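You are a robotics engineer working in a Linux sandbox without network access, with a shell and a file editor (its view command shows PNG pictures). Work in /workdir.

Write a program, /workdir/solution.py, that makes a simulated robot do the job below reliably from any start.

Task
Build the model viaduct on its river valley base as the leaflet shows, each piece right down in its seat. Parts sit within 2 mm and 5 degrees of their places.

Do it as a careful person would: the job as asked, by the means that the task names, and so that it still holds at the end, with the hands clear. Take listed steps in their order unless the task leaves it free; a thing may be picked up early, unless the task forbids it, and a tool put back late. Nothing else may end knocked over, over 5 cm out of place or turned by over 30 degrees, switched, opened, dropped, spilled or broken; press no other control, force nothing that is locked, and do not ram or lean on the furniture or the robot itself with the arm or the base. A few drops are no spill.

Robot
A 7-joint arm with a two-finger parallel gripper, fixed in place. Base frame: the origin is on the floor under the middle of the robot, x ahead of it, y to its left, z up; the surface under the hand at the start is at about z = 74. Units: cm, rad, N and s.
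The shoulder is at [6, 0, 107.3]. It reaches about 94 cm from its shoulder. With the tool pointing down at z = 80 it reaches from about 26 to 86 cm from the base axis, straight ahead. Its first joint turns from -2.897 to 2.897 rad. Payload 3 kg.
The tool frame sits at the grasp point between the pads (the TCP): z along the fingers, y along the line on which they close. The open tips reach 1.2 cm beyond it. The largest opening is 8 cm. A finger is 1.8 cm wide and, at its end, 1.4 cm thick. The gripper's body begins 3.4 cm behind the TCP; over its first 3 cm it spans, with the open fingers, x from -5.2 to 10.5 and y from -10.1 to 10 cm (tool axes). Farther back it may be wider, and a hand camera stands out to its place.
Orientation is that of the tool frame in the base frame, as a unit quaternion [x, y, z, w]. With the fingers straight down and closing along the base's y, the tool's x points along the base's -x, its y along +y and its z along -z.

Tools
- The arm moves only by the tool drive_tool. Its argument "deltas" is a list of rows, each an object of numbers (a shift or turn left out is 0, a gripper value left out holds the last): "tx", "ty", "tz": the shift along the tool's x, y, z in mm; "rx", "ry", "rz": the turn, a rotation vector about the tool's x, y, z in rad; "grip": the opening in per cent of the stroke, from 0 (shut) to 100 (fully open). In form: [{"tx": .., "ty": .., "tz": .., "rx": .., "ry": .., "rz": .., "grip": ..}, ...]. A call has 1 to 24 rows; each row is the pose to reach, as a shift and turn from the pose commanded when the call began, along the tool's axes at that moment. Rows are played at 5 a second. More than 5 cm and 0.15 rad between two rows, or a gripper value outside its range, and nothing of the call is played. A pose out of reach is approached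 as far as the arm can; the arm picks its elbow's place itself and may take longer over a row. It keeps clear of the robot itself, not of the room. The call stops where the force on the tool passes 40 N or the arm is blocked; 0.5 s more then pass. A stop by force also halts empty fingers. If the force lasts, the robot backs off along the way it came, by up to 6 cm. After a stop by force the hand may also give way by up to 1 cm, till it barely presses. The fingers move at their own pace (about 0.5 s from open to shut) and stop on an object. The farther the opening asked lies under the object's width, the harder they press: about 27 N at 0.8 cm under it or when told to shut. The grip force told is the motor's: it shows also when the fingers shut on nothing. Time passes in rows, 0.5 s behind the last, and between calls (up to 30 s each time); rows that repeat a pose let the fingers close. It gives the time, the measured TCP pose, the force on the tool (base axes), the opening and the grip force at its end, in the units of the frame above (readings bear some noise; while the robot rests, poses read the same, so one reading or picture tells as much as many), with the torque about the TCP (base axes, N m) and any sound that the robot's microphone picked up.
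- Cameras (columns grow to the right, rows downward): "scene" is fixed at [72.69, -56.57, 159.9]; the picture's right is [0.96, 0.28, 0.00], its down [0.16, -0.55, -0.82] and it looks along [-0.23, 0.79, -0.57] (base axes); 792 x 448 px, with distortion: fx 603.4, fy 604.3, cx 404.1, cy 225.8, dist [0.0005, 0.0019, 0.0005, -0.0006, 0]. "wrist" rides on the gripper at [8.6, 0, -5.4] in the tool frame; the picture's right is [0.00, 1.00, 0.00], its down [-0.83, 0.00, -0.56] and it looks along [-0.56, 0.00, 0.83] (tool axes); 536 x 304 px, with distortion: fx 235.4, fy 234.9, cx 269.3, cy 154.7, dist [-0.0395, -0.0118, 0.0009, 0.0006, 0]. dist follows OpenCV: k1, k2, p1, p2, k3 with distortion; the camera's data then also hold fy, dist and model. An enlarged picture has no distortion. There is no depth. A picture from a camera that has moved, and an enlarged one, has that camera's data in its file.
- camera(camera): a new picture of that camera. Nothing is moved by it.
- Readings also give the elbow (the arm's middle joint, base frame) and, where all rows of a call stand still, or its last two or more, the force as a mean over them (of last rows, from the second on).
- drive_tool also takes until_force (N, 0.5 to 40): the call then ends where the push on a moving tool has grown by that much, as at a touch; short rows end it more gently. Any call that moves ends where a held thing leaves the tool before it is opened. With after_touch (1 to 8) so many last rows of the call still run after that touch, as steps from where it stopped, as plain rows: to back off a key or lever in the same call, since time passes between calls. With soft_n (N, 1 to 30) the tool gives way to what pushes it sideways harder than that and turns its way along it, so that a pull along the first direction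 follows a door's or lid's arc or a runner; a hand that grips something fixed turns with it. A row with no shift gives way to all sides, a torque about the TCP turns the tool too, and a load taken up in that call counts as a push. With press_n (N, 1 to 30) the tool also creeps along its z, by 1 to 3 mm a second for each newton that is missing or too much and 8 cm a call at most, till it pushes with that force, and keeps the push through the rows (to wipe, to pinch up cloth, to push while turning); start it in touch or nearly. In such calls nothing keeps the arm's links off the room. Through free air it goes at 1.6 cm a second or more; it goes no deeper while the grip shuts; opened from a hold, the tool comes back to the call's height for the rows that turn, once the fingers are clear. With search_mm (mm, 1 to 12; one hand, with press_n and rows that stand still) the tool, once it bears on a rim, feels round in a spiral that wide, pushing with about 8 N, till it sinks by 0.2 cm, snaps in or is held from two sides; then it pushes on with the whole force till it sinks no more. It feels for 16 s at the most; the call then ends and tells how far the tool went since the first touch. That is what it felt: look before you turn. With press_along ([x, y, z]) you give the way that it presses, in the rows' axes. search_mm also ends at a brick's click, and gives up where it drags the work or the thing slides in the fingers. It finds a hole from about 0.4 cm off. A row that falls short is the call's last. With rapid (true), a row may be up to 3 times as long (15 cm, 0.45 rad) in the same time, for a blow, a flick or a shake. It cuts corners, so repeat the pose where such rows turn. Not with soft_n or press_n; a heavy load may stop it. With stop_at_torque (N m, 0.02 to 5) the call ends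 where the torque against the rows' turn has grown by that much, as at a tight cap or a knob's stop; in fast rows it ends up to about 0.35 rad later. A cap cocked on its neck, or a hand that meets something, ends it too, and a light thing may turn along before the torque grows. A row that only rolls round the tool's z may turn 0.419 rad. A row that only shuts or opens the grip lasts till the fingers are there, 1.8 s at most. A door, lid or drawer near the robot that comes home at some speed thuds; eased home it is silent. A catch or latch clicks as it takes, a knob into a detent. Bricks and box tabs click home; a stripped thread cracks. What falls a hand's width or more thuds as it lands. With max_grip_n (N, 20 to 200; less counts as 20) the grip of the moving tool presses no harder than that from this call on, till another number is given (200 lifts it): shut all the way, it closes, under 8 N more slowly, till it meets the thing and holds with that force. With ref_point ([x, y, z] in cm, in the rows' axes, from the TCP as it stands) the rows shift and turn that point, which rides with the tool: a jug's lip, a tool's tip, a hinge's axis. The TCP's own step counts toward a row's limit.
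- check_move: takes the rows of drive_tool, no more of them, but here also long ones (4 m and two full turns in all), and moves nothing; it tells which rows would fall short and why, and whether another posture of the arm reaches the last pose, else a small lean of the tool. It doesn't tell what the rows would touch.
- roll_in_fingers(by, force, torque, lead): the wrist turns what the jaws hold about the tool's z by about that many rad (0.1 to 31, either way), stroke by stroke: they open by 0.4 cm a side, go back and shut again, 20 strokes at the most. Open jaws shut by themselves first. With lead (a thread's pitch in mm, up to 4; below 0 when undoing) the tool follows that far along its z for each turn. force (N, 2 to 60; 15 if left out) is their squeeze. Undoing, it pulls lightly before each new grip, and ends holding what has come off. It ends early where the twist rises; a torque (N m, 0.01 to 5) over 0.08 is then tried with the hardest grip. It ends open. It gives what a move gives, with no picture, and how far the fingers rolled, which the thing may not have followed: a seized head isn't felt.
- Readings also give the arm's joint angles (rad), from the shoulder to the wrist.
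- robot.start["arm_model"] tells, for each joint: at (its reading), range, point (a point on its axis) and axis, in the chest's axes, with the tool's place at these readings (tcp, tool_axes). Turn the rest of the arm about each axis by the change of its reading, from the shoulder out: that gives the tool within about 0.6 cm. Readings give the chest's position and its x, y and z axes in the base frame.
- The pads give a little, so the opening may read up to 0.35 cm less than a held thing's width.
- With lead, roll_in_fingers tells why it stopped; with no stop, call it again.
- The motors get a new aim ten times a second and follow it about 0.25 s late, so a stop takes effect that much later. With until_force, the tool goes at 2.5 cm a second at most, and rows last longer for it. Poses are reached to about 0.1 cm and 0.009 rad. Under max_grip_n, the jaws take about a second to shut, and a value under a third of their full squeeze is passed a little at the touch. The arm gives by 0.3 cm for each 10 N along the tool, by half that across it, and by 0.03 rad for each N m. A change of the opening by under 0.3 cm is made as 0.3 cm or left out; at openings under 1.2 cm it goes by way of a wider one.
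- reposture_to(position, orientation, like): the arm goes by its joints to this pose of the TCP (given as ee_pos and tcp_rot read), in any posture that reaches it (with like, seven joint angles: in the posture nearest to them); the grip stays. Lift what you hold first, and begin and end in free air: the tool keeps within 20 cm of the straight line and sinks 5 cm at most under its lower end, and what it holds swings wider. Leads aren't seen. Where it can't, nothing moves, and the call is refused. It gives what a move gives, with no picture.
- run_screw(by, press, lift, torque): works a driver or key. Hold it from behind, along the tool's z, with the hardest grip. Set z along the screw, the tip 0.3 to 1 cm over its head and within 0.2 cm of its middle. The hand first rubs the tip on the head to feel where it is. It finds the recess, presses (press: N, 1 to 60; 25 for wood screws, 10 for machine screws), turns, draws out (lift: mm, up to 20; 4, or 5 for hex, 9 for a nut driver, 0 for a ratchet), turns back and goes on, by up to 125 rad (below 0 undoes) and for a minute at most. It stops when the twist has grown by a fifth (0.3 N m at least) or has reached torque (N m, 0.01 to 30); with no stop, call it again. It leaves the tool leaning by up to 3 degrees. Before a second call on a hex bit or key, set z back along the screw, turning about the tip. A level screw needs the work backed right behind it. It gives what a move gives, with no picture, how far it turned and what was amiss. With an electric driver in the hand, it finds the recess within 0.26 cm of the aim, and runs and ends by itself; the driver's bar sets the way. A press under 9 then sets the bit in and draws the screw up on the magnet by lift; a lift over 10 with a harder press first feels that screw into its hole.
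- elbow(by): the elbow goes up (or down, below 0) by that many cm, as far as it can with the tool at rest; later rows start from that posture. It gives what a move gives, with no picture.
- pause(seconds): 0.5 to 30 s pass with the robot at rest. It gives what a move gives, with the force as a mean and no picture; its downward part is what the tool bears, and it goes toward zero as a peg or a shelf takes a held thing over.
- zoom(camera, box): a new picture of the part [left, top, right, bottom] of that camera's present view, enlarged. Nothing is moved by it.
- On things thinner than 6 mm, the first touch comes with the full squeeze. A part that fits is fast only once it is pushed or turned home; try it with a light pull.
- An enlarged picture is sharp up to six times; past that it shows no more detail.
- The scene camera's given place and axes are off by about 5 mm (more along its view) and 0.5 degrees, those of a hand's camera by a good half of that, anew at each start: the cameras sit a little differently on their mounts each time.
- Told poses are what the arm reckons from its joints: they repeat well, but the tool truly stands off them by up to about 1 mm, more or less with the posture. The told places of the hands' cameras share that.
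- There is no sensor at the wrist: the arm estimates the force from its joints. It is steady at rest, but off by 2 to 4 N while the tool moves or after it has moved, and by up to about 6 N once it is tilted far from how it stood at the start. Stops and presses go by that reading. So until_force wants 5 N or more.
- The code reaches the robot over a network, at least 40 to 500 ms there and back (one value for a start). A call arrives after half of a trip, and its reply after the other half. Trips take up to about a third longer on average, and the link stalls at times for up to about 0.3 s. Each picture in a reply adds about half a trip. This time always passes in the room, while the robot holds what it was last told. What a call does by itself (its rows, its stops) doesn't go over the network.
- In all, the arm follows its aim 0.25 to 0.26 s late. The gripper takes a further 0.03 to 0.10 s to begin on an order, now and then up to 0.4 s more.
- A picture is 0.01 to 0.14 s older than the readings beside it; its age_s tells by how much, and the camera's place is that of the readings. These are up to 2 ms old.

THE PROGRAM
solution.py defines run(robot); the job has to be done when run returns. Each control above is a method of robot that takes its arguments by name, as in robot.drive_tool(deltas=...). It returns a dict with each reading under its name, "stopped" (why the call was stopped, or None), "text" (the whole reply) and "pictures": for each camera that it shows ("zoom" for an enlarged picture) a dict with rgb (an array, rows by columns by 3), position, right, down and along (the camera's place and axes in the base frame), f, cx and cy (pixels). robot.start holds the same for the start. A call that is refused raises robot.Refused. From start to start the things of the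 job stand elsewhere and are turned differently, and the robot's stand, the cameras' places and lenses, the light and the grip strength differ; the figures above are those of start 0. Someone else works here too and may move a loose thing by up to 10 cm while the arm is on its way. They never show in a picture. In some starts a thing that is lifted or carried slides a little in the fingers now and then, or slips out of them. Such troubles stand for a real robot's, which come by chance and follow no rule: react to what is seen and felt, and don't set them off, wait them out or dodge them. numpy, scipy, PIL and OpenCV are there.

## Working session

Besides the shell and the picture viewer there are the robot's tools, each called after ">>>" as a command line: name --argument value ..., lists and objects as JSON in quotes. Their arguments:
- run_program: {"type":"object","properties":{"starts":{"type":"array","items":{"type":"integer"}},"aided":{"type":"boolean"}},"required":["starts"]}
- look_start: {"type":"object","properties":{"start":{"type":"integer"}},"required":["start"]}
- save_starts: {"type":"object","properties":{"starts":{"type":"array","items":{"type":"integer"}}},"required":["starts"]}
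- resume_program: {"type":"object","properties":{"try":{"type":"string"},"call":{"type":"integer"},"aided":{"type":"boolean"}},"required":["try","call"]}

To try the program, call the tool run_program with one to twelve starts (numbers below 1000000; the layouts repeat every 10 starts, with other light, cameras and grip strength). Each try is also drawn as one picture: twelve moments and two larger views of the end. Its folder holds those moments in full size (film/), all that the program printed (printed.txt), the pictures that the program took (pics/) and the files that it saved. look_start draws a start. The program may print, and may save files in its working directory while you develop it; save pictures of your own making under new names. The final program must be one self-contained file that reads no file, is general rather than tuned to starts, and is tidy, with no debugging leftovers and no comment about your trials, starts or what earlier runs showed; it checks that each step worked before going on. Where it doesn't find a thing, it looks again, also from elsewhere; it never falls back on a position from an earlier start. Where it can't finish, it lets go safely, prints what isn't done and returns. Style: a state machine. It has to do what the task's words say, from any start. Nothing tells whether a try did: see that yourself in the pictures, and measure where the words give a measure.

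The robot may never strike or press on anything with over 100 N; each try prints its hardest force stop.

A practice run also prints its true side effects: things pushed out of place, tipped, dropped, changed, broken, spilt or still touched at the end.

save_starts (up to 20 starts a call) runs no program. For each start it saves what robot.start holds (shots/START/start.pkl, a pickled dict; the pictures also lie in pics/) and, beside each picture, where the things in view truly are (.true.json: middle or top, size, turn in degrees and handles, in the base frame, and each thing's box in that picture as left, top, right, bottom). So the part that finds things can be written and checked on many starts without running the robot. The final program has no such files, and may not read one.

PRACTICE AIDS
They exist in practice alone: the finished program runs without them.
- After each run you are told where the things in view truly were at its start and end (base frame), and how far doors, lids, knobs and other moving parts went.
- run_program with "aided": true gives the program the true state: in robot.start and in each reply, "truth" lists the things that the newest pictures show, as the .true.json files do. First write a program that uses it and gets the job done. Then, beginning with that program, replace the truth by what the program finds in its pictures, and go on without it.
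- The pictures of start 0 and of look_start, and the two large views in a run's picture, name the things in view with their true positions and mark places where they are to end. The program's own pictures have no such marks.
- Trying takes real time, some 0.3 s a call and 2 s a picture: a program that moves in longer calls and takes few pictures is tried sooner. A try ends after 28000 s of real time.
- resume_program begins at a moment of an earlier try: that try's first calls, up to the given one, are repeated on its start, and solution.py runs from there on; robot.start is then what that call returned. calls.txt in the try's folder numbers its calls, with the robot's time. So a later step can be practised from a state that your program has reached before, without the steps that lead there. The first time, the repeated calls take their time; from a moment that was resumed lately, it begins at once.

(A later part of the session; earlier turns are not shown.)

```bash
cd /workdir; cat dev/kit.py dev/arm.py
```

```text
# ---------------------------------------------------------------- the kit

SIDES, HALF_TURN = (-1, 1), flat_pose(0, 0, 0, np.pi)
RIVER, BANK, SPRINGING, DECK = 1.42, 3.62, 9.1, 15.7
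AXIS, SPAN = 2.0, 10.8
TABLE, TRAY, HOLDER = 74.0, 0.6, 0.65


def base_solids():
    solids = [(block(0, 0, 43.95, 14.85, 0, 1.36), "soil"), (block(0, 0, 17.04, 14.85, 1.36, 1.44), "water"),
              (peg(-17.5, -4.98, 2.16, 1.18, 3.63, 0.67, 0.15), "pale")]
    for side in SIDES:
        bank = [(side * x, z) for x, z in ((8.52, 1.36), (8.52, 1.44), (13.5, 3.63), (21.9, 3.63), (21.9, 1.36))]
        solids += [(extrude(bank, 1, -7.4, 7.4), "grass"),
                   (peg(side * SPAN / 2, AXIS, 1.35, 2.96, 1.44, 0.78, 0.15), "pale"),
                   (peg(side * 17.5, AXIS, 1.35, 2.96, 3.63, 0.78, 0.15), "pale")]
    return solids


def footing_solids():
    cutwaters = [(0, side * 4.3, z) for side in SIDES for z in (0, 1.6)]
    return [(np.vstack([block(0, 0, 3.2, 5.6, 0, 2.2), cutwaters]), "granite"),
            (peg(0, 0, 1.35, 2.96, 2.2, 0.78, 0.15), "pale")]


def pier_solids():
    ribs = [(peg(side * 0.65, 0, 0.57, 2.36, 5.49, 0.6, 0.14), "pale") for side in SIDES]
    return [(block(0, 0, 2.5, 5.0, 0, 5.14), "stone"), (block(0, 0, 2.79, 5.28, 5.14, 5.49), "pale")] + ribs


def abutment_solids():
    """The ledge that carries an arch points along -x."""
    solids = [(block(-0.63, 0, 4.65, 5.0, 0, 5.49), "stone"), (block(0, 0, 3.39, 5.0, 5.49, 11.12), "stone"),
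              (block(0, 0, 3.39, 5.79, 11.12, 12.09), "pale"), (peg(0, 0, 1.1, 1.18, 12.09, 0.6, 0.14), "pale"),
              (peg(-2.33, 0, 0.57, 2.36, 5.49, 0.6, 0.14), "pale")]
    for side in SIDES:
        solids += [(block(0.05, side * 2.43, 3.3, 0.75, 12.09, 14.33), "stone"),
                   (block(0.05, side * 2.43, 3.39, 0.83, 14.33, 14.59), "pale")]
    return solids


def arch_solids():
    curve = [(4.17 * np.cos(angle), 0.8 + 4.17 * np.sin(angle)) for angle in np.linspace(0, np.pi, 11)]
    solids = [(extrude([a, b, (b[0], 5.65), (a[0], 5.65)], 1, -2.5, 2.5), "stone") for a, b in zip(curve, curve[1:])]
    for side in SIDES:
        solids += [(block(side * 4.765, 0, 1.19, 5.0, 0, 5.65), "stone"),
                   (block(0, side * 2.3, 9.7, 0.58, 6.5, 6.62), "slot")]
    return solids + [(block(0, 0, 10.72, 5.79, 5.65, 6.61), "pale")]


def track_solids():
    rails = [(block(0, side * 0.875, 39, 0.13, 1.24, 1.31), "rail") for side in SIDES]
    return [(block(0, 0, 39, 3.39, 0, 0.8), "ballast")] + rails


def parapet_solids():
    """The origin is at the foot of the wall, above the tongue."""
    return [(peg(0, 0, 9.6, 0.55, 0, 0.6, 0.13) * (1, 1, -1), "pale"), (block(0, 0, 10.72, 0.59, 0, 2.02), "brick"),
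            (block(0, 0, 10.72, 0.61, 2.02, 2.21), "pale")]


def hut_solids():
    """The door and the window face -y."""
    return [(block(0, 0, 3.6, 2.4, 0, 2.51), "timber"),
            (extrude([(-1.3, 2.51), (1.3, 2.51), (0, 3.31)], 0, -1.9, 1.9), "slate"),
            (block(-0.8, -1.2, 1.0, 0.04, 0.01, 2.2), "door"), (block(0.8, -1.2, 1.0, 0.04, 1.1, 2.01), "glass")]


def tray_solids(length, width, holders=()):
    return [(block(0, 0, length, width, 0, TRAY), "wood")] + [
        (block(x, y, 11.2, 1.58, TRAY, TRAY + HOLDER), "wood") for x, y in holders]


class Grip:
    """A way to hold a part: the tool's pose in the part's frame, the width between the pads,
    and the numbers of the part's lies in which it can be used."""

    def __init__(self, tool, width, cost, lies=(0,)):
        self.tool, self.width, self.cost, self.lies = tool, width, cost, set(lies)


def tool_axes(camera_yaw, lean=0.0):
    """Fingers down, the camera towards a yaw; a positive lean lowers the camera."""
    return turn(UP * camera_yaw) @ np.diag([1.0, -1.0, -1.0]) @ turn((0, -lean, 0))


def from_above(width, camera_yaws, tips, leans, shifts=(0,), cost=0.0):
    """Grips on an upright part, with the finger tips reaching down to a height on it. Angles in degrees."""
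    grips = []
    for yaw, lean, shift in product(np.radians(camera_yaws), np.radians(leans), shifts):
        height = tips + 1.2 * np.cos(lean) + 0.9 * abs(np.sin(lean))
        tool = pose((shift * np.cos(yaw), shift * np.sin(yaw), height), tool_axes(yaw, lean))
        grips.append(Grip(tool, width, cost + abs(lean) / 0.21 + abs(shift) / 1.5))
    return grips


class Kind:
    """A kind of thing.

    grain       the size of the details by which it is searched for
    reversible  whether it looks the same turned end for end
    entry       the depth to which it goes into its seat
    grips       those by which it is put into its seat
    clasps      boxes whose two faces across an axis the jaws can close on, as (axis, corners)
    lies        the ways it can be set down, upright first
    rests       those of them in which it may be found after a fall"""

    def __init__(self, name, solids, grain, reversible=True, entry=0.0, grips=(), clasps=(), steadiness=0.3):
        self.name, self.shape, self.grain, self.reversible = name, Shape(solids), grain, reversible
        self.entry, self.grips, self.clasps = entry, grips, clasps
        self.skin = self.shape.skin(0.8)
        self.foot = self.shape.hull[self.shape.hull[:, 2] < 0.05]
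        self.ends = [np.eye(4), HALF_TURN] if reversible else [np.eye(4)]
        self.lies = self.distinct(self.shape.rests(steadiness) if grips else (), self.ends[:1])
        self.rests = self.distinct(self.shape.rests(0.3) if grips else (), self.ends)

    def distinct(self, lies, ends):
        kept = [pose(-UP * self.shape.low[2])]
        for lie in lies:
            if all(lie[2, :3] @ (known @ end)[2, :3] < 0.98 for known, end in product(kept, ends)):
                kept.append(lie)
        return kept


class Part(Body):
    def __init__(self, kind, place):
        super().__init__(kind.shape, place)
        self.kind, self.stopovers = kind, 0

    @property
    def lie(self):
        """The number of the nearest of its kind's lies."""
        return int(np.argmax([lie[2, :3] @ self.pose[2, :3] for lie in self.kind.lies]))

    @property
    def up(self):
        """The direction in it that would point straight up if it were not propped."""
        return self.pose[:3, :3] @ self.kind.lies[self.lie][2, :3]

    def turned(self, rotation):
        return pose(self.middle, rotation) @ pose(-self.middle) @ self.pose

    def in_jaws(self, grip):
        """The pose it takes in a grip: the hand leans sideways only so far, and the jaws turn it the rest."""
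        closing = self.pose[:3, :3] @ grip.tool[:3, 1]
        slope = np.arcsin(closing[2].clip(-1, 1))
        return self.pose if abs(slope) < 0.2 else self.turned(
            turn(unit(np.cross(UP, closing)) * (slope - 0.2 * np.sign(slope))))

    def overlaps(self, bodies, depth=0.2):
        """Whether it reaches into one of some bodies, or coincides with one of its own kind."""
        for body in bodies:
            if body is not self and body.kind not in TRAYS:
                distance = body.distance(apply(self.pose, self.kind.skin), 0.2)
                if np.mean(distance < -depth) > 0.02 or (body.kind is self.kind and np.mean(distance < 0.05) > 0.22):
                    return True
        return False


TOP = Shape([(block(0, 0, 400, 400, -2, 0), "table")])
BASE = Kind("base", base_solids(), 1.3, reversible=False)
FOOTING = Kind("pier footing", footing_solids(), 0.45, entry=0.8,
               grips=from_above(3.2, (90, 270), 0.4, (0, 12, -12)),
               clasps=[(0, block(0, 0, 3.2, 5.6, 0, 2.2)), (2, block(0, 0, 1.1, 2.7, 0, 2.98))])
PIER = Kind("pier", pier_solids(), 0.4, entry=0.8,
            grips=from_above(2.5, (90, 270), 2.7, (0, 12, -12)),
            clasps=[(axis, block(0, 0, 2.5, 5.0, 0, 5.14)) for axis in (0, 1)])
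ABUTMENT = Kind("abutment", abutment_solids(), 0.5, reversible=False, entry=0.8,
                grips=from_above(5.8, (180,), 10.7, (0, 8, 16, -8, -16))
                + from_above(5.8, (0,), 10.7, (0, 16, -16), cost=1)
                + from_above(3.4, (90, 270), 10.5, (0, 12, -12), cost=2),
                clasps=[(axis, block(0, 0, 3.39, 5.0, 5.49, 11.12)) for axis in (0, 1)])
ARCH = Kind("arch", arch_solids(), 0.45, entry=0.6,
            grips=from_above(5.8, (0, 180), 5.1, (0, 10, 20, 25, 30, 35, 40, -10, -20), (0, 1.5, 3, 4.2)),
            clasps=[(1, block(0, 0, 10.72, 5.79, 5.65, 6.61))]
            + [(axis, block(side * 4.765, 0, 1.19, 5.0, 0, 6.61)) for side in SIDES for axis in (1, 2)])
TRACK = Kind("track", track_solids(), 0.7, entry=0.6, grips=from_above(3.4, (0, 180), 0.22, (0,)))
PARAPET = Kind("parapet", parapet_solids(), 0.3, entry=0.6, steadiness=0.04,
               grips=from_above(0.6, (0, 180), 1.5, (0, 8, 14, -8, -14)),
               clasps=[(1, block(0, 0, 10.72, 0.6, 0, 2.21)), (2, block(0, 0, 9.3, 0.6, -0.6, 2.21))])
HUT = Kind("hut", hut_solids(), 0.35, reversible=False, entry=0.7,
           grips=from_above(3.8, (270,), 1.0, (15, 20, 25, 30)),
           clasps=[(axis, block(0, 0, 3.6, 2.4, 0, 2.51)) for axis in (0, 1)])

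PIECES = (FOOTING, PIER, ABUTMENT, ARCH, TRACK, PARAPET, HUT)

# A point on the hut's door and one on the plain wall beside it.
DOOR_AND_WALL = ((-0.8, -1.2, 0.6), (0.8, -1.2, 0.6))

HOLDERS = [(x, y) for x in (-14, 0, 14) for y in (1.2, 4.82)]
TRAYS = {
    Kind("masonry tray", tray_solids(19, 31), 1.2): (FOOTING, PIER, ABUTMENT, HUT),
    Kind("arch tray", tray_solids(17, 31), 1.2): (ARCH,),
    Kind("track tray", tray_solids(44, 13, HOLDERS), 1.2): (TRACK, PARAPET),
}

# The leaflet's steps 2 to 8: each piece and its seat in the frame of the base.
LEAFLET = (
    [(FOOTING, flat_pose(side * SPAN / 2, AXIS, RIVER)) for side in SIDES]
    + [(PIER, flat_pose(side * SPAN / 2, AXIS, BANK)) for side in SIDES]
    + [(ABUTMENT, flat_pose(17.9, AXIS, BANK)), (ABUTMENT, flat_pose(-17.9, AXIS, BANK, np.pi))]
    + [(ARCH, flat_pose(bay * SPAN, AXIS, SPRINGING)) for bay in (-1, 1, 0)]
    + [(TRACK, flat_pose(0, AXIS, DECK))]
    + [(PARAPET, flat_pose(bay * SPAN, AXIS + side * 2.3, DECK)) for side in (1, -1) for bay in (-1, 1, 0)]
    + [(HUT, flat_pose(-17.5, -4.98, BANK))]
)


# ---------------------------------------------------------------- the robot

FINGER = Shape([(block(0, 0.72, 1.85, 1.44, -0.95, 1.2), "rubber"),
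                (loft((0, 1.0, 2.0, 1.1, -0.9), (0, 1.95, 2.1, 1.4, -3.4)), "metal")])
PALM = Shape([
    (block(0, 0, 4.2, 20.2, -10.5, -3.4), "metal"), (block(-4.1, 0, 2.2, 3.0, -8.2, -4.1), "rubber"),
    (apply(pose((8.6, 0, -5.4), turn((0, -0.6, 0))), block(0, 0, 2.4, 2.4, -2.5, 0)), "rubber"),
    (loft((5.0, 0, 6.0, 1.0, -9.6), (8.5, 0, 1.5, 1.0, -6.5)), "rubber"),
    (extrude([(4.8 * np.cos(a), 4.8 * np.sin(a)) for a in np.arange(8) * np.pi / 4], 2, -27, -10.5), "metal"),
])
FINGER_SKIN, PALM_SKIN = FINGER.skin(0.35), PALM.skin(0.9)
PAD = np.array([(x, 0, z) for x in np.linspace(-0.85, 0.85, 18) for z in np.linspace(-0.9, 1.15, 21)])
PAD_AREA, STROKE = 3.9, 8.0


def finger_poses(gap):
    return [flat_pose(0, gap / 2, 0), flat_pose(0, -gap / 2, 0, np.pi)]


def finger_skin(gap):
    return np.vstack([apply(place, FINGER_SKIN) for place in finger_poses(gap)])


def raised(place, height):
    return pose(UP * height) @ place


def clasp(kind, box, axis, tool):
    """The grip that comes nearest to a tool pose while the hand stays off the part and the ground, or None."""
    low, high = box.min(axis=0), box.max(axis=0)
    width = high[axis] - low[axis]
    lies = {number: lie @ tool for number, lie in enumerate(kind.lies)}
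    lies = {number: place for number, place in lies.items() if place[2, 2] < -0.55 and abs(place[2, 1]) < 0.2}
    if not lies:
        return None
    back = max((room - apply(place, points)[:, 2].min()) / -place[2, 2] for place in lies.values()
               for room, points in ((0.15, finger_skin(width + 1.8)), (0.75, PALM_SKIN)))
    part = Body(kind.shape, np.eye(4))
    for more in np.arange(0, 2.5, 0.4):
        drawn = tool @ pose(-UP * (max(back, 0) + more))
        pad = apply(drawn, PAD)
        area = PAD_AREA * np.mean(((pad > low) & (pad < high)).all(axis=1))
        if area < min(0.8, 0.36 * (high - low).min() ** 2):
            break
        if (part.distance(apply(drawn, PALM_SKIN), 0.5).min() > 0.35
                and part.distance(apply(drawn, finger_skin(width + 0.35)), 0.1).min() > 0):
            cost = 1 / np.sqrt(area) + np.linalg.norm(drawn[:3, 3] - kind.shape.centroid) / 3
            return Grip(drawn, width, cost + 3 * min(1 + place[2, 2] for place in lies.values()), lies)
    return None


@lru_cache(maxsize=None)
def all_round(kind):
    """Grips from all sides of a part. Those that serve in two lies can turn it from one to the other."""
    grips = []
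    angles = np.radians(np.add.outer((0, 90, 180, 270), (0, 20, 35, 45, 55, 70))).ravel()
    for axis, box in kind.clasps:
        middle, size = box.mean(axis=0), np.ptp(box, axis=0)
        spans = (size / 2 - 0.7).clip(0) * (np.arange(3) != axis)
        sites = product(*(np.unique(np.linspace(-span, span, 5 if span > 3 else 3)) for span in spans))
        for site, side, angle in product(sites, SIDES, angles):
            closing = side * np.eye(3)[axis]
            along = turn(closing * angle) @ np.eye(3)[axis - 1]
            tool = pose(middle + site, np.column_stack([np.cross(closing, along), closing, along]))
            grips.append(clasp(kind, box, axis, tool))
    return sorted(filter(None, grips), key=lambda grip: grip.cost)


def stopover_plans(kind, lie):
    """Yields (grips, next lie, grips to go on with) for a part in some lie, first what brings it nearest to upright."""
    easiest = sorted(kind.grips, key=lambda grip: grip.cost)[:2]
    if lie == 0:
        yield kind.grips, 0, easiest
    grips, turns = all_round(kind), [0] + [np.inf] * (len(kind.lies) - 1)
    for grip in grips * 3:
        for number in grip.lies:
            turns[number] = min(turns[number], 1 + min(turns[other] for other in grip.lies))
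    for goal in np.argsort(turns):
        if turns[goal] < turns[lie] or goal == lie:
            onward = {tuple(grip.tool[:3, :3].round(1).flat): grip for grip in grips[::-1]
                      if goal in grip.lies and min(turns[other] for other in grip.lies) < turns[goal]}
            yield [grip for grip in grips if {lie, goal} <= grip.lies], goal, list(onward.values()) if goal else easiest


class Arm:
    """Straight moves of the tool, and what the arm can reach. `tool` is the measured pose, `aim` the commanded."""

    WRIST_RANGE = np.radians((-190, 102))

    def __init__(self, robot):
        self.robot = robot
        model = robot.start["arm_model"]
        points, tcp, axis = np.array(model["point"]), np.array(model["tcp"]), np.array(model["axis"][6])
        self.shoulder = points[0] + robot.start["chest position"]
        self.links = np.linalg.norm(points[3] - points[0]), np.linalg.norm(points[4] - points[3])
        self.hand_length = (tcp - points[4]) @ axis
        self.wrist_offset = np.linalg.norm(np.cross(tcp - points[4], axis))
        self.note(robot.start)
        self.aim = self.tool

    def note(self, reply):
        self.tool = pose(reply["ee_pos"], Rotation.from_quat(reply["tcp_rot"]).as_matrix())
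        self.gap, self.squeeze = reply["finger_gap"], reply["gripper_force"]
        self.stopped = reply["stopped"]

    def wrist(self, tool):
        inward = unit(apply(inverse(tool), self.shoulder) * (1, 1, 0))
        return apply(tool, inward * self.wrist_offset - UP * self.hand_length)

    def posture(self, tool):
        """The reach that is left at a tool pose, and about how far the last joint is turned there."""
        x, y, z = apply(inverse(tool), self.shoulder) + UP * self.hand_length
        spare = sum(self.links) - np.hypot(np.hypot(x, y) - self.wrist_offset, z)
        return spare, (-np.arctan2(y, x) + 1.25 * np.pi) % (2 * np.pi) - 1.25 * np.pi

    def forearm_room(self, tool, points):
        """How far points are from the wrist and the forearm, taken to run straight to the shoulder."""
        wrist = self.wrist(tool)
        along = unit(self.shoulder - wrist)
        nearest = wrist + np.outer(((points - wrist) @ along).clip(0), along)
        return np.linalg.norm(points - nearest, axis=1).min() - 7.0

    def bend(self, tool):
        """About how far the hand is bent down from the line of the forearm, with the elbow up."""
        (upper, fore), line = self.links, self.wrist(tool) - self.shoulder
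        distance = np.linalg.norm(line)
        corner = np.arccos(np.clip((fore ** 2 + distance ** 2 - upper ** 2) / (2 * fore * distance), -1, 1))
        forearm = np.arcsin(line[2] / distance) - corner - 0.21
        return forearm - np.arctan2(tool[2, 2], tool[:2, 2] @ unit(line[:2]))

    def strain(self, tool):
        """A cost for working at a tool pose and just over it; infinite where the arm cannot."""
        spare, wrist = self.posture(tool)
        spare = min(spare, self.posture(raised(tool, 5))[0])
        if not (0.7 < spare < 48 and tool[2, 2] < -0.55 and self.WRIST_RANGE[0] < wrist < self.WRIST_RANGE[1]):
            return np.inf
        bend = self.bend(tool)
        cramp = 1.5 * max(0.0, 2.5 - spare) + 4 * max(0.0, 0.7 + tool[2, 2]) + 6 * max(0.0, 0.25 - bend)
        return cramp + 0.25 * wrist ** 2 if bend > -0.3 and self.wrist(tool)[2] > TABLE + 9.5 else np.inf

    def within_reach(self, tool, spare=0.7):
        """The pose itself or, if that is too far out, one drawn towards the shoulder."""
        tool = tool.copy()
        for _ in range(4):
            tool[:2, 3] += unit((self.shoulder - tool[:3, 3])[:2]) * max(0.0, spare - self.posture(tool)[0])
        return tool

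    def path(self, start, goal, step):
        """Poses from start to goal, eased at both ends, that turn the way the last joint allows."""
        bearings = [np.arctan2(*(end[:2, 3] - self.shoulder[:2])[::-1]) for end in (start, goal)]
        swing = (bearings[1] - bearings[0] + np.pi) % (2 * np.pi) - np.pi
        swing -= self.posture(goal)[1] - self.posture(start)[1]
        rest = turn_vector(start[:3, :3].T @ turn(-UP * swing) @ goal[:3, :3])
        direct = turn_vector(start[:3, :3].T @ goal[:3, :3])
        if np.linalg.norm(direct) < 1.0:
            swing, rest = 0.0, direct
        shift = goal[:3, 3] - start[:3, 3]
        count = int(1.3 * max(np.linalg.norm(shift) / step, (abs(swing) + np.linalg.norm(rest)) / 0.13)) + 1
        shares = np.arange(1, count + 1) / count
        shares -= 0.3 * np.sin(2 * np.pi * shares) / (2 * np.pi)
        return [pose(start[:3, 3] + share * shift, turn(UP * swing * share) @ start[:3, :3] @ turn(rest * share))
                for share in shares]

    def way(self, start, goal):
        """A fast path that gives way inwards where it would leave the arm's reach."""
        path = self.path(start, goal, 4.5)
        if min(self.posture(place)[0] for place in path) > 0.6:
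            return path
        return [self.within_reach(place) for place in self.path(start, goal, 2.8)]

    def follow(self, poses, opening=None, touching=False, **options):
        """Drives through poses. False if the move was cut short."""
        for first in range(0, len(poses), 24):
            rows = []
            for place in poses[first:first + 24]:
                twist = pose_twist(inverse(self.aim) @ place) * (10, 10, 10, 1, 1, 1)
                rows.append(dict(zip(("tx", "ty", "tz", "rx", "ry", "rz"), twist.tolist())))
                if opening is not None:
                    rows[-1]["grip"] = float(np.clip(100 * opening / STROKE, 0, 100))
            self.note(self.robot.drive_tool(deltas=rows, **options))
            if self.stopped or offset(self.tool, place) > 1.0:
                self.aim = self.tool
                return False
            # Single landings scatter, so only a part of each miss is taken to be the arm's bias.
            self.aim = place if touching else place @ twist_pose(0.4 * pose_twist(inverse(place) @ self.tool))
        return True

    def move(self, goal, step=3.0, opening=None, **options):
        return self.follow(self.path(self.aim, goal, step), opening, **options)

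    def slide(self, shift, step=3.0, **options):
        """Moves without touching the orientation, which the arm keeps better than it finds it."""
        return self.move(pose(shift) @ self.aim, step, **options)

    def nudge(self, goal, axis):
        """A fine correction. The arm skips or rounds up tiny steps, so it goes by way of a small roll about an axis."""
        detour = pose(goal[:3, 3] + UP * 0.25, turn(axis * 0.03) @ goal[:3, :3])
        return self.follow(self.path(self.aim, detour, 0.5) + [goal], until_force=8)

    def feel_down(self):
        """Presses straight down. On a rim, the hand feels round in a small spiral till what it holds drops in."""
        self.follow([self.aim] * 2, press_n=10, search_mm=3, press_along=(-self.aim[2, :3]).tolist())
        self.aim = self.tool

    def set_opening(self, opening):
        self.follow([self.aim] * 2, opening, touching=True)

    def holds(self, width):
        return width - 0.4 < self.gap < width + 0.3 and self.squeeze > 5


def camera_pose(picture):
    axes = np.column_stack([picture["right"], picture["down"], picture["along"]])
    return pose(picture["position"], Rotation.from_matrix(axes).as_matrix())


class Cameras:
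    """Takes undistorted, enlarged pictures, with the cameras' poses corrected as far as they are known."""

    def __init__(self, robot, arm):
        self.robot, self.arm = robot, arm
        self.frames = {name: View(picture["rgb"], picture["f"], (picture["cx"], picture["cy"]), camera_pose(picture))
                       for name, picture in robot.start["pictures"].items()}
        self.mount = inverse(arm.tool) @ self.frames["wrist"].pose
        self.correction = {"wrist": np.eye(4), "scene": np.eye(4)}

    def correct(self, camera, motion):
        self.correction[camera] = self.correction[camera] @ motion

    def look(self, camera, points=None, largest=3.0):
        """The camera's whole view, or that part of it which holds some points."""
        frame = self.frames[camera]
        if camera == "wrist":
            frame.pose = self.arm.tool @ self.mount
        size = np.array([frame.width, frame.height], float)
        middle, half = size / 2, size / 2
        if points is not None:
            pixels = frame.project(points).clip(0, size)
            low, high = pixels.min(axis=0), pixels.max(axis=0)
            half = size / 2 * np.clip(((high - low + 24) / size).max(), 1 / largest, 1)
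            middle = np.clip((low + high) / 2, half, size - half)
        picture = self.robot.zoom(camera=camera, box=np.r_[middle - half, middle + half].tolist())["pictures"]["zoom"]
        told = camera_pose(picture)
        view = View(picture["rgb"], picture["f"], (picture["cx"] - 0.5, picture["cy"] - 0.5),
                    told @ self.correction[camera])
        if camera == "wrist":
            self.arm.tool = told @ inverse(self.mount)
        view.screens = [Body(FINGER, self.arm.tool @ place) for place in finger_poses(self.arm.gap)]
        return view

    def aimed(self, target, camera_yaw, lean, height):
        """The tool pose, at a height over a point, from which the hand camera looks at that point."""
        tool = pose(rotation=tool_axes(camera_yaw, lean))
        camera = tool @ self.mount
        tool[:3, 3] = target - camera[:3, 3] + camera[:3, 2] * (height + camera[2, 3]) / camera[2, 2]
        return self.arm.within_reach(tool, 2.0)
```

```bash
cd /workdir; cat dev/bench.py
```

```text
# ---------------------------------------------------------------- the bench, and planning


def cheapest_first(rated):
    return sorted((entry for entry in rated if entry[0] < np.inf), key=lambda entry: entry[0])


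class Transfer:
    """One piece's way to its seat (`step` is its place in the leaflet) or to a stopover on a tray.

    `gripped` is the part's pose in the tool's frame since it last moved in the fingers, `held` the latest measure."""

    def __init__(self, part, grip, openings, goal, step=None):
        self.part, self.grip, self.goal, self.step = part, grip, goal, step
        self.taking, self.leaving = openings
        self.origin, self.tries = part.pose, 0
        self.gripped = self.held = inverse(grip.tool)


class Bench:
    """What is known of the things on the table, and how the hand can get at them."""

    def __init__(self, arm):
        self.arm = arm
        self.base, self.trays, self.loose, self.built = None, [], [], {}

    @property
    def model(self):
        return [self.base, *self.built.values()] if self.base else []

    @property
    def things(self):
        return self.model + self.trays + self.loose

    @property
    def next_step(self):
        return min(set(range(len(LEAFLET))) - set(self.built), default=None)

    def others(self, part):
        return [thing for thing in self.things if thing is not part]

    def seat(self, step):
        return self.base.pose @ LEAFLET[step][1]

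    def lay_flat(self, base_pose):
        """Puts the base, with all that is built on it, level on the table."""
        self.base.pose = flat_pose(*base_pose[:2, 3], TABLE, yaw_of(base_pose))
        for step, part in self.built.items():
            part.pose = self.seat(step)

    def enter(self, part, step):
        self.loose.remove(part)
        self.built[step] = part
        self.lay_flat(self.base.pose)

    def bed(self, part):
        """Lays a part that is nearly level, and nearly on the ground, exactly so."""
        level = part.turned(turn_onto(part.up, UP))
        level = raised(level, -self.room(apply(level, part.kind.skin), self.model + self.trays))
        if offset(level, part.pose, part.shape.hull) < 0.27:
            part.pose = level

    def missing(self, kind):
        wanted = sum(piece is kind and step not in self.built for step, (piece, _) in enumerate(LEAFLET))
        return wanted - sum(part.kind is kind for part in self.loose)

    def ground(self, middle, radius, pitch):
        """Spots round a point on which something could lie, by the material there."""
        size = int(2 * radius / pitch) + 1
        camera = pose((*middle[:2], TABLE + 2000), tool_axes(0))
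        view = View(np.zeros((size, size, 3)), 2000 / pitch, (size / 2, size / 2), camera)
        rendering = Rendering(view, self.model + self.trays + [Body(TOP, pose(UP * TABLE))])
        pixels = np.indices((size, size)).reshape(2, -1).T
        pixels = pixels[np.linalg.norm(pixels - view.centre, axis=1) < size / 2]
        faces, rays = rendering.at(pixels), view.rays(pixels)
        spots = apply(camera, rays / np.einsum("ij,ij->i", rays, rendering.planes[faces])[:, None])
        materials = rendering.materials[faces]
        return {MATERIALS[index]: spots[materials == index] for index in set(materials)}

    def room(self, points, scene):
        return min([points[:, 2].min() - TABLE] + [body.distance(points, 1.5).min() for body in scene])

    def headroom(self, points, scene, margin):
        """How far points have to rise to be over everything that stands near or under them."""
        rise = TABLE + margin - points[:, 2].min()
        for body in scene:
            corners = body.corners
            sides = ConvexHull(corners[:, :2]).equations
            over = (points[:, :2] @ sides[:, :2].T + sides[:, 2]).max(axis=1) < margin
            if over.any():
                rise = max(rise, corners[:, 2].max() + margin - points[over, 2].min())
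        return rise

    def opening(self, part, grip, scene):
        """How wide the fingers can open round a part where it is; None if the hand or arm has no room there."""
        tool = part.in_jaws(grip) @ grip.tool
        palm = apply(tool, PALM_SKIN)
        if self.room(palm, scene) < 0.6 or part.distance(palm).min() < 0.25:
            return None
        if self.arm.forearm_room(tool, np.vstack([body.corners for body in scene])) < 1.0:
            return None
        for play in (1.8, 1.2, 0.7, 3.2):
            gap = min(grip.width + play, STROKE)
            fingers = apply(tool, finger_skin(gap))
            way_in = np.vstack([fingers + UP * height for height in (0, 1.5, 3)])
            if self.room(way_in, scene) > 0.12 and part.distance(way_in, 0.5).min() > 0.12:
                return gap
        return None

    def ways_to_take(self, part, grips, scene):
        """Yields (cost, grip, opening), the easiest first."""
        rated = [(grip.cost + self.arm.strain(part.in_jaws(grip) @ grip.tool), grip) for grip in grips]
        for cost, grip in cheapest_first(rated):
            opening = self.opening(part, grip, scene)
            if opening:
                yield cost, grip, opening

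    def neighbours(self, step):
        """The sides, along the viaduct, at which a seat is hemmed in, and how high over it."""
        kind, seat = LEAFLET[step][0], self.seat(step)
        skin = apply(raised(seat, kind.entry + 0.3), kind.skin)
        found = {side: part.corners[:, 2].max() - seat[2, 3] for side, part in product(SIDES, self.built.values())
                 if part.distance(skin + self.base.pose[:3, 0] * side * 0.3, 0.1).min() < 0}
        return list(found), max(found.values(), default=0.0)

    def to_seat(self, parts, step):
        """The easiest way to carry one of some parts straight to a seat."""
        kind, rated = LEAFLET[step][0], []
        in_the_way = {part for part in self.loose if part.overlaps([Part(kind, self.seat(step))], depth=0)}
        parts = [part for part in parts if part.kind is kind and part.lie == 0 and in_the_way <= {part}]
        for part, end, grip in product(parts, kind.ends, kind.grips):
            cost = sum(self.arm.strain(place @ grip.tool) for place in (part.in_jaws(grip), self.seat(step) @ end))
            rated.append((cost + grip.cost, part, end, grip))
        for _, part, end, grip in cheapest_first(rated):
            scene = self.others(part)
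            taking = self.opening(part, grip, scene)
            leaving = taking and self.opening(Part(kind, self.seat(step) @ end), grip, scene)
            if leaving:
                return Transfer(part, grip, (taking, leaving), LEAFLET[step][1] @ end, step)
        return None

    def free_places(self, part, lie):
        """Poses on the trays at which a part would lie clear of everything else."""
        kind, scene = part.kind, self.others(part)
        for tray in self.trays:
            length, width = tray.shape.high[:2] * 2
            for yaw in np.arange(12) * np.pi / 6:
                lying = flat_pose(0, 0, TRAY, yaw) @ kind.lies[lie]
                span = np.abs(apply(lying, kind.shape.hull)[:, :2]).max(axis=0) * 2 + 1
                if span[0] > length or span[1] > width:
                    continue
                for spot in spots_in(np.eye(4), length - span[0], width - span[1], 2.5):
                    place = tray.pose @ pose(spot) @ lying
                    skin = apply(place, kind.skin)
                    skin = skin[skin[:, 2] < TABLE + TRAY + 1.5] + UP * 0.3
                    if tray.distance(skin).min() > 0.15 and all(
                            body.distance(skin, 1.5).min() >= 1.5 for body in scene if body is not tray):
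                        yield place

    def placing(self, part, ways, lie, onward):
        """The easiest of some ways to lay a part on a tray such that one of the onward grips can take it there."""
        scene, rated = self.others(part), []
        for place in self.free_places(part, lie) if ways and onward else ():
            later, then = min(((self.arm.strain(place @ grip.tool) + grip.cost, grip) for grip in onward),
                              key=lambda entry: entry[0])
            later += 0.02 * offset(place, part.pose)
            rated += [(later + cost + self.arm.strain(place @ grip.tool), place, grip, taking, then)
                      for cost, grip, taking in ways if later < np.inf]
        for _, place, grip, taking, then in cheapest_first(rated):
            stand_in = Part(part.kind, place)
            leaving = self.opening(stand_in, grip, scene)
            if leaving and self.opening(stand_in, then, scene):
                return Transfer(part, grip, (taking, leaving), place)
        return None

    def to_stopover(self, parts):
        """A way to move the first movable of some parts to where, and how, it is better to take."""
        for part in parts:
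            for grips, lie, onward in stopover_plans(part.kind, part.lie) if part.stopovers < 6 else ():
                ways = list(islice(self.ways_to_take(part, grips, self.others(part)), 6))
                transfer = self.placing(part, ways, lie, onward)
                if transfer:
                    return transfer
        return None

    def shut_in(self, step):
        """The loose parts that can be taken now, but no longer once a step is done."""
        piece = Part(LEAFLET[step][0], self.seat(step))
        return [part for part in self.loose if part.kind is not piece.kind and part.lie == 0
                and not any(self.ways_to_take(part, part.kind.grips, self.others(part) + [piece]))
                and any(self.ways_to_take(part, part.kind.grips, self.others(part)))]

    def strays(self):
        """The loose parts that have fallen over or lie on the model."""
        into_base = inverse(self.base.pose)
        return [part for part in self.loose if part.lie or
                (np.abs(apply(into_base @ part.pose, part.kind.skin)) < self.base.shape.high + 0.5)[:, :2].all(1).any()]

    def plan(self, step):
        """The next transfer towards a step. Strays, and parts that the step would shut in, come first."""
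        strays = self.strays()
        parts = [part for part in self.loose if part.kind is LEAFLET[step][0]]
        return (self.to_seat(strays, step) or self.to_stopover(strays + self.shut_in(step))
                or self.to_seat(parts, step) or self.to_stopover(parts))
```

```bash
cd /workdir; sed -n 1,290p dev/builder.py
```

```text
# ---------------------------------------------------------------- the state machine

# Where the hand camera looks from, in the base's frame: the point looked at, camera yaw and lean in degrees.
STATIONS = [(-28, -6, 290, 0), (-14, -6, 345, 12), (0, -10, 270, -15), (14, -6, 195, 0),
            (34, -8, 230, 12), (34, -8, 310, 0)]

# The ways in which a pose may be off, as shifts and turns, the likeliest first.
LYING = np.array([(0.3, 0.3, 0.06, 0.003, 0.003, 0.03), (1.2, 1.2, 0.06, 0.003, 0.003, 0.12)])
PROPPED = np.maximum(LYING, (0, 0, 0.2, 0.03, 0.03, 0))
STANDING = np.array([(0.12, 0.12, 0.08, 0.003, 0.003, 0.005), (0.5, 0.5, 0.08, 0.003, 0.003, 0.02)])
PUSHED_ASIDE = np.vstack([STANDING, (1.8, 1.8, 0.08, 0.003, 0.003, 0.075)])
SEATED = np.array([(0.15, 0.15, 0.2, 0.02, 0.02, 0.02), (0.6, 0.6, 0.8, 0.08, 0.08, 0.08)])
GRIPPED = np.array([(0.08, 0.07, 0.06, 0.012, 0.008, 0.012), (0.3, 0.07, 0.4, 0.012, 0.05, 0.012)])
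HELD = np.array([(0.03, 0.05, 0.2, 0.012, 0.008, 0.012), (0.03, 0.05, 0.7, 0.012, 0.008, 0.012),
                 (0.06, 0.05, 0.1, 0.012, 0.06, 0.012), (0.6, 0.07, 1.5, 0.012, 0.12, 0.012)])
SHAKEN = np.vstack([(0.1, 0.05, 0.3, 0.012, 0.05, 0.012), HELD[[0, 3]]])

PUSH = 14.0
RETRY_SHIFTS = 0.08 * np.array([(0, 0, 0), (0, 0, 0), (0, 1, 0), (0, -1, 0), (1, 0, 0), (-1, 0, 0)])


class Builder:
    """Each state is a method that does one thing, checks it and returns the state that follows."""

    def __init__(self, robot):
        self.arm = Arm(robot)
        self.cameras = Cameras(robot, self.arm)
        self.bench = Bench(self.arm)
        self.job, self.carrying = None, False
        self.last_seen, self.searches = {}, 0
        self.surveyed = self.door_known = False
        self.setbacks, self.fresh_starts = Counter(), Counter()

    def run(self):
        state = self.find_base
        while state:
            state = self.advance(state)

    def advance(self, state):
        try:
            return state()
        except self.arm.robot.Refused as refusal:
            print(f"The robot refused: {refusal}")
            return None if state == self.give_up else self.start_afresh

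    def setback(self, reason, limit, state):
        """Goes on with a state, unless the same thing has gone wrong too often for the present step."""
        key = reason, len(self.bench.built)
        self.setbacks[key] += 1
        if self.setbacks[key] <= limit:
            return state
        print(f"Trouble: {reason}.")
        return self.start_afresh

    def lose(self, part, reason, where=None):
        """Forgets a part, so that it is looked for round its last place or another point."""
        self.bench.loose.remove(part)
        self.last_seen[part.kind] = part.middle if where is None else where.copy()
        self.carrying, self.searches = False, 0
        self.door_known &= part.kind is not HUT
        return self.setback(f"the {part.kind.name} {reason}", 5, self.seek)

    def slipped_out(self):
        return self.lose(self.job.part, "slipped out", self.arm.tool[:3, 3])

    # ---- moving

    def outline(self, tool):
        """Points on the hand and on what it carries, with the tool at a pose."""
        points = [PALM_SKIN, finger_skin(self.arm.gap)]
        if self.carrying:
            points.append(apply(self.job.held, self.job.part.kind.skin))
        return apply(tool, np.vstack(points))

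    def above(self, tool, margin):
        obstacles = self.bench.others(self.job.part if self.carrying else None)
        return raised(tool, max(0.0, self.bench.headroom(self.outline(tool), obstacles, margin)))

    def rise_to(self, height):
        """Lifts the empty hand to at least a height over the table, and opens it."""
        arm = self.arm
        arm.move(arm.within_reach(raised(arm.aim, max(0.0, TABLE + height - arm.aim[2, 3]))))
        arm.set_opening(STROKE)

    def travel(self, goal, opening=None):
        """Up, across over everything that stands in between, and down to a pose. If cut short, by a wider way."""
        arm = self.arm
        for margin, spare in ((2.5, 0.7), (6.0, 4.0)):
            height = max(self.above(place, margin)[2, 3] for place in [arm.aim] + arm.way(arm.aim, goal))
            start, end = (arm.within_reach(raised(place, height - place[2, 3]), spare) for place in (arm.aim, goal))
            if arm.follow(arm.path(arm.aim, start, 3.0) + arm.way(start, end) + arm.path(end, goal, 3.0), opening):
                return True
            if self.carrying and self.dropped():
                break
        return False

    def target(self):
        job = self.job
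        return job.goal if job.step is None else self.bench.base.pose @ job.goal

    def hover(self, height, aside=0.0):
        """The tool pose that holds the part over its goal, shifted along the viaduct by `aside`."""
        shift = (aside, 0, height) + RETRY_SHIFTS[self.job.tries % len(RETRY_SHIFTS)]
        return pose(self.bench.base.pose[:3, :3] @ shift) @ self.target() @ inverse(self.job.held)

    def height_left(self):
        return (self.arm.tool @ self.job.held - self.target())[2, 3]

    def dropped(self):
        return not self.arm.holds(self.job.grip.width)

    # ---- looking

    def pictures_of(self, points):
        return [self.cameras.look("wrist"), self.cameras.look("wrist", points)]

    def tour(self, tools):
        """Pictures of the hand camera from some poses, taken in the handier order."""
        if offset(tools[-1], self.arm.tool) < offset(tools[0], self.arm.tool):
            tools = tools[::-1]
        views = []
        for tool in tools:
            self.travel(self.above(tool, 2.5))
            views.append(self.cameras.look("wrist"))
        return views

    def close_look(self, points, camera_yaw):
        """Pictures of some points, slantwise from one side."""
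        views = self.tour([self.cameras.aimed(points.mean(axis=0), camera_yaw, 0.2, 6)])
        return views + [self.cameras.look("wrist", points)]

    def refit_part(self, views, part, frame=None, scale=1.0):
        level = part.up[2] > 0.9997
        frame = flat_pose(*part.middle, yaw_of(part.pose)) if frame is None else frame
        found = refit(views, [part], self.bench.things, frame, (LYING if level else PROPPED) * scale)
        if found and not level:
            self.bench.bed(part)
        return found

    def refit_model(self, views, frame, priors=STANDING):
        return refit(views, self.bench.model, self.bench.things, frame, priors)

    def calibrate(self, views):
        self.cameras.correct("wrist", calibrate(views, self.bench.things, self.cameras.correction["wrist"]))

    # ---- taking stock

    def find_base(self):
        arm, bench = self.arm, self.bench
        spots = spots_in(flat_pose(*arm.shoulder[:2], TABLE), 176, 176, 1.5)
        spots = spots[np.abs(np.linalg.norm(spots[:, :2] - arm.shoulder[:2], axis=1) - 60) < 28]
        for camera in ("scene", "wrist"):
            for base in search([self.cameras.look(camera)], BASE, [], {"table": spots}, least=0.35):
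                reverse = bench.built and base.pose[:3, 0] @ bench.base.pose[:3, 0] < 0
                bench.base = base
                bench.lay_flat(base.pose @ HALF_TURN if reverse else base.pose)
                return self.survey
        return self.setback("the base is not to be seen", 4, self.look_round)

    def look_round(self):
        """Swings the hand aside, high over the table, which gives both cameras a new view."""
        arm, tries = self.arm, sum(self.setbacks.values())
        self.rise_to(36)
        bearing = np.arctan2(*(arm.aim[:2, 3] - arm.shoulder[:2])[::-1]) + 0.35 * tries * (-1) ** tries
        place = np.r_[arm.shoulder[:2] + 48 * np.array([np.cos(bearing), np.sin(bearing)]), TABLE + 36]
        arm.move(pose(place, tool_axes(bearing + np.pi)))
        return self.find_base

    def survey(self):
        """Finds the base exactly, then the trays and the pieces on them."""
        bench, height = self.bench, 24 + 3 * self.fresh_starts[len(self.bench.built)]
        self.rise_to(height)
        bench.trays, bench.loose = [], []
        origin = bench.base.pose
        views = self.tour([self.cameras.aimed(apply(origin, (x, y, 0)), yaw_of(origin) + np.radians(yaw),
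                                              np.radians(lean), height) for x, y, yaw, lean in STATIONS])
        locate(views, bench.model, [], origin, STANDING[0] * (7, 7, 3, 1, 1, 5))
        bench.lay_flat(bench.base.pose)
        self.calibrate(views)
        if not self.refit_model(views, origin):
            self.cameras.correction["wrist"] = np.eye(4)
            return self.setback("the base is not to be seen", 4, self.look_round)
        if not bench.built and turn_to_fit(views, Part(BASE, bench.base.pose), [], 0.02):
            bench.lay_flat(bench.base.pose @ HALF_TURN)
            return self.setback("the base's front is in doubt", 2, self.survey)
        spots = spots_in(bench.base.pose @ flat_pose(0, -8, 0), 110, 50, 1.5)
        for tray_kind, kinds in TRAYS.items():
            best = []
            guesses = search(views, tray_kind, bench.things, {"table": spots}, 3, least=0.2)
            for tray, end in product(guesses, tray_kind.ends):
                best = max(best, self.search_tray(views, Part(tray_kind, tray.pose @ end)), key=len)
                if len(best) > sum(map(bench.missing, kinds)):
                    break
            if best:
                bench.trays.append(best[0])
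                bench.loose += best[1:]
                self.last_seen = {kind: best[0].middle for kind in kinds} | self.last_seen
                spots = spots[best[0].distance(spots, 6.0) > 5]
        self.calibrate(views)
        self.surveyed, self.door_known, self.searches = True, False, 0
        return self.select

    def search_tray(self, views, tray):
        """The tray, followed by the pieces that stand square on it."""
        found = [tray]
        for kind in filter(self.bench.missing, TRAYS[tray.kind]):
            if kind is PARAPET:
                spots = apply(tray.pose, [(x, y, TRAY) for x, y in HOLDERS])
            else:
                spots = spots_in(raised(tray.pose, TRAY), *tray.shape.high[:2] * 2, kind.grain)
            yaws = yaw_of(tray.pose) + np.arange(2 if kind.reversible else 4) * np.pi / 2
            found += search(views, kind, self.bench.things + found, {"wood": spots}, self.bench.missing(kind), yaws)
        return found

    def seek(self):
        """Looks for missing pieces, in whatever way they lie, in widening circles and from new sides."""
        arm, bench, step = self.arm, self.bench, self.bench.next_step
        radius, height = 14 + 7 * self.searches, 21 + 3 * self.searches
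        middle = np.r_[self.last_seen.get(next(filter(bench.missing, PIECES)), bench.base.middle)[:2], TABLE + 1]
        inward = np.arctan2(*(arm.shoulder - middle)[1::-1])
        sides = (-55, 45, 135) if self.searches % 2 == 0 else (-85, 0, 95, 170)
        self.rise_to(height)
        views = self.tour([self.cameras.aimed(middle, inward - np.radians(side), 0.0, height) for side in sides])
        for part in list(bench.loose):
            near = np.linalg.norm((part.middle - middle)[:2]) < radius
            if near and in_sight(views, part, bench.things) and not self.refit_part(views, part):
                bench.loose.remove(part)
                self.last_seen[part.kind] = part.middle
        part = self.try_place(views, LEAFLET[step][0], bench.seat(step))
        if part and offset(part.pose, bench.seat(step), part.shape.hull) < 0.25:
            bench.enter(part, step)
        if self.job:
            self.try_place(views, self.job.part.kind, self.job.origin)
        for kind in filter(bench.missing, PIECES):
            ground = bench.ground(middle, radius, kind.grain)
            for part in search(views, kind, bench.things, ground, bench.missing(kind),
                               rests=range(len(kind.rests)), tilt=0.05):
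                bench.bed(part)
                bench.loose.append(part)
        self.searches += 1
        return self.select

    def try_place(self, views, kind, place):
        """Looks for a missing piece at a likely place. Gives the piece, or None."""
        bench, guess = self.bench, Part(kind, place)
        if bench.missing(kind) and refit(views, [guess], bench.things, place, SEATED, SEEN):
            if not guess.overlaps(bench.loose):
                bench.loose.append(guess)
                return guess
        return None

    def look_at_door(self):
        """Tells the hut's front from its back."""
        hut = next(part for part in self.bench.loose if part.kind is HUT)
        if apply(inverse(hut.pose), self.arm.shoulder)[1] < 0:
            hut.pose = hut.pose @ HALF_TURN
        views = self.close_look(hut.corners, yaw_of(hut.pose) + np.pi / 2)
        if not self.refit_part(views, hut):
            return self.lose(hut, "is not where it was")
        door, wall = brightness(views[-1], apply(hut.pose @ HALF_TURN, DOOR_AND_WALL))
        if door > wall + 0.3:
            hut.pose = hut.pose @ HALF_TURN
        self.door_known = True
        return self.select

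    # ---- taking a piece

    def select(self):
        bench, step = self.bench, self.bench.next_step
        if not self.surveyed:
            if self.fresh_starts[len(bench.built)] > 2:
                return self.give_up
            return self.survey if bench.base else self.find_base
        if step is None:
            return self.last_look
        if self.searches < 3 and any(map(bench.missing, PIECES)):
            return self.seek
        kind = LEAFLET[step][0]
        if kind is HUT and not self.door_known and any(part.lie == 0 for part in bench.loose):
            return self.look_at_door
        self.job = bench.plan(step)
        if not self.job:
            return self.setback(f"no {kind.name} can be taken", 0, self.select)
        return self.look_at_end if self.job.part.kind is TRACK else self.approach

    def look_at_end(self):
        """Finds where the long track lies lengthwise."""
        part = self.job.part
```

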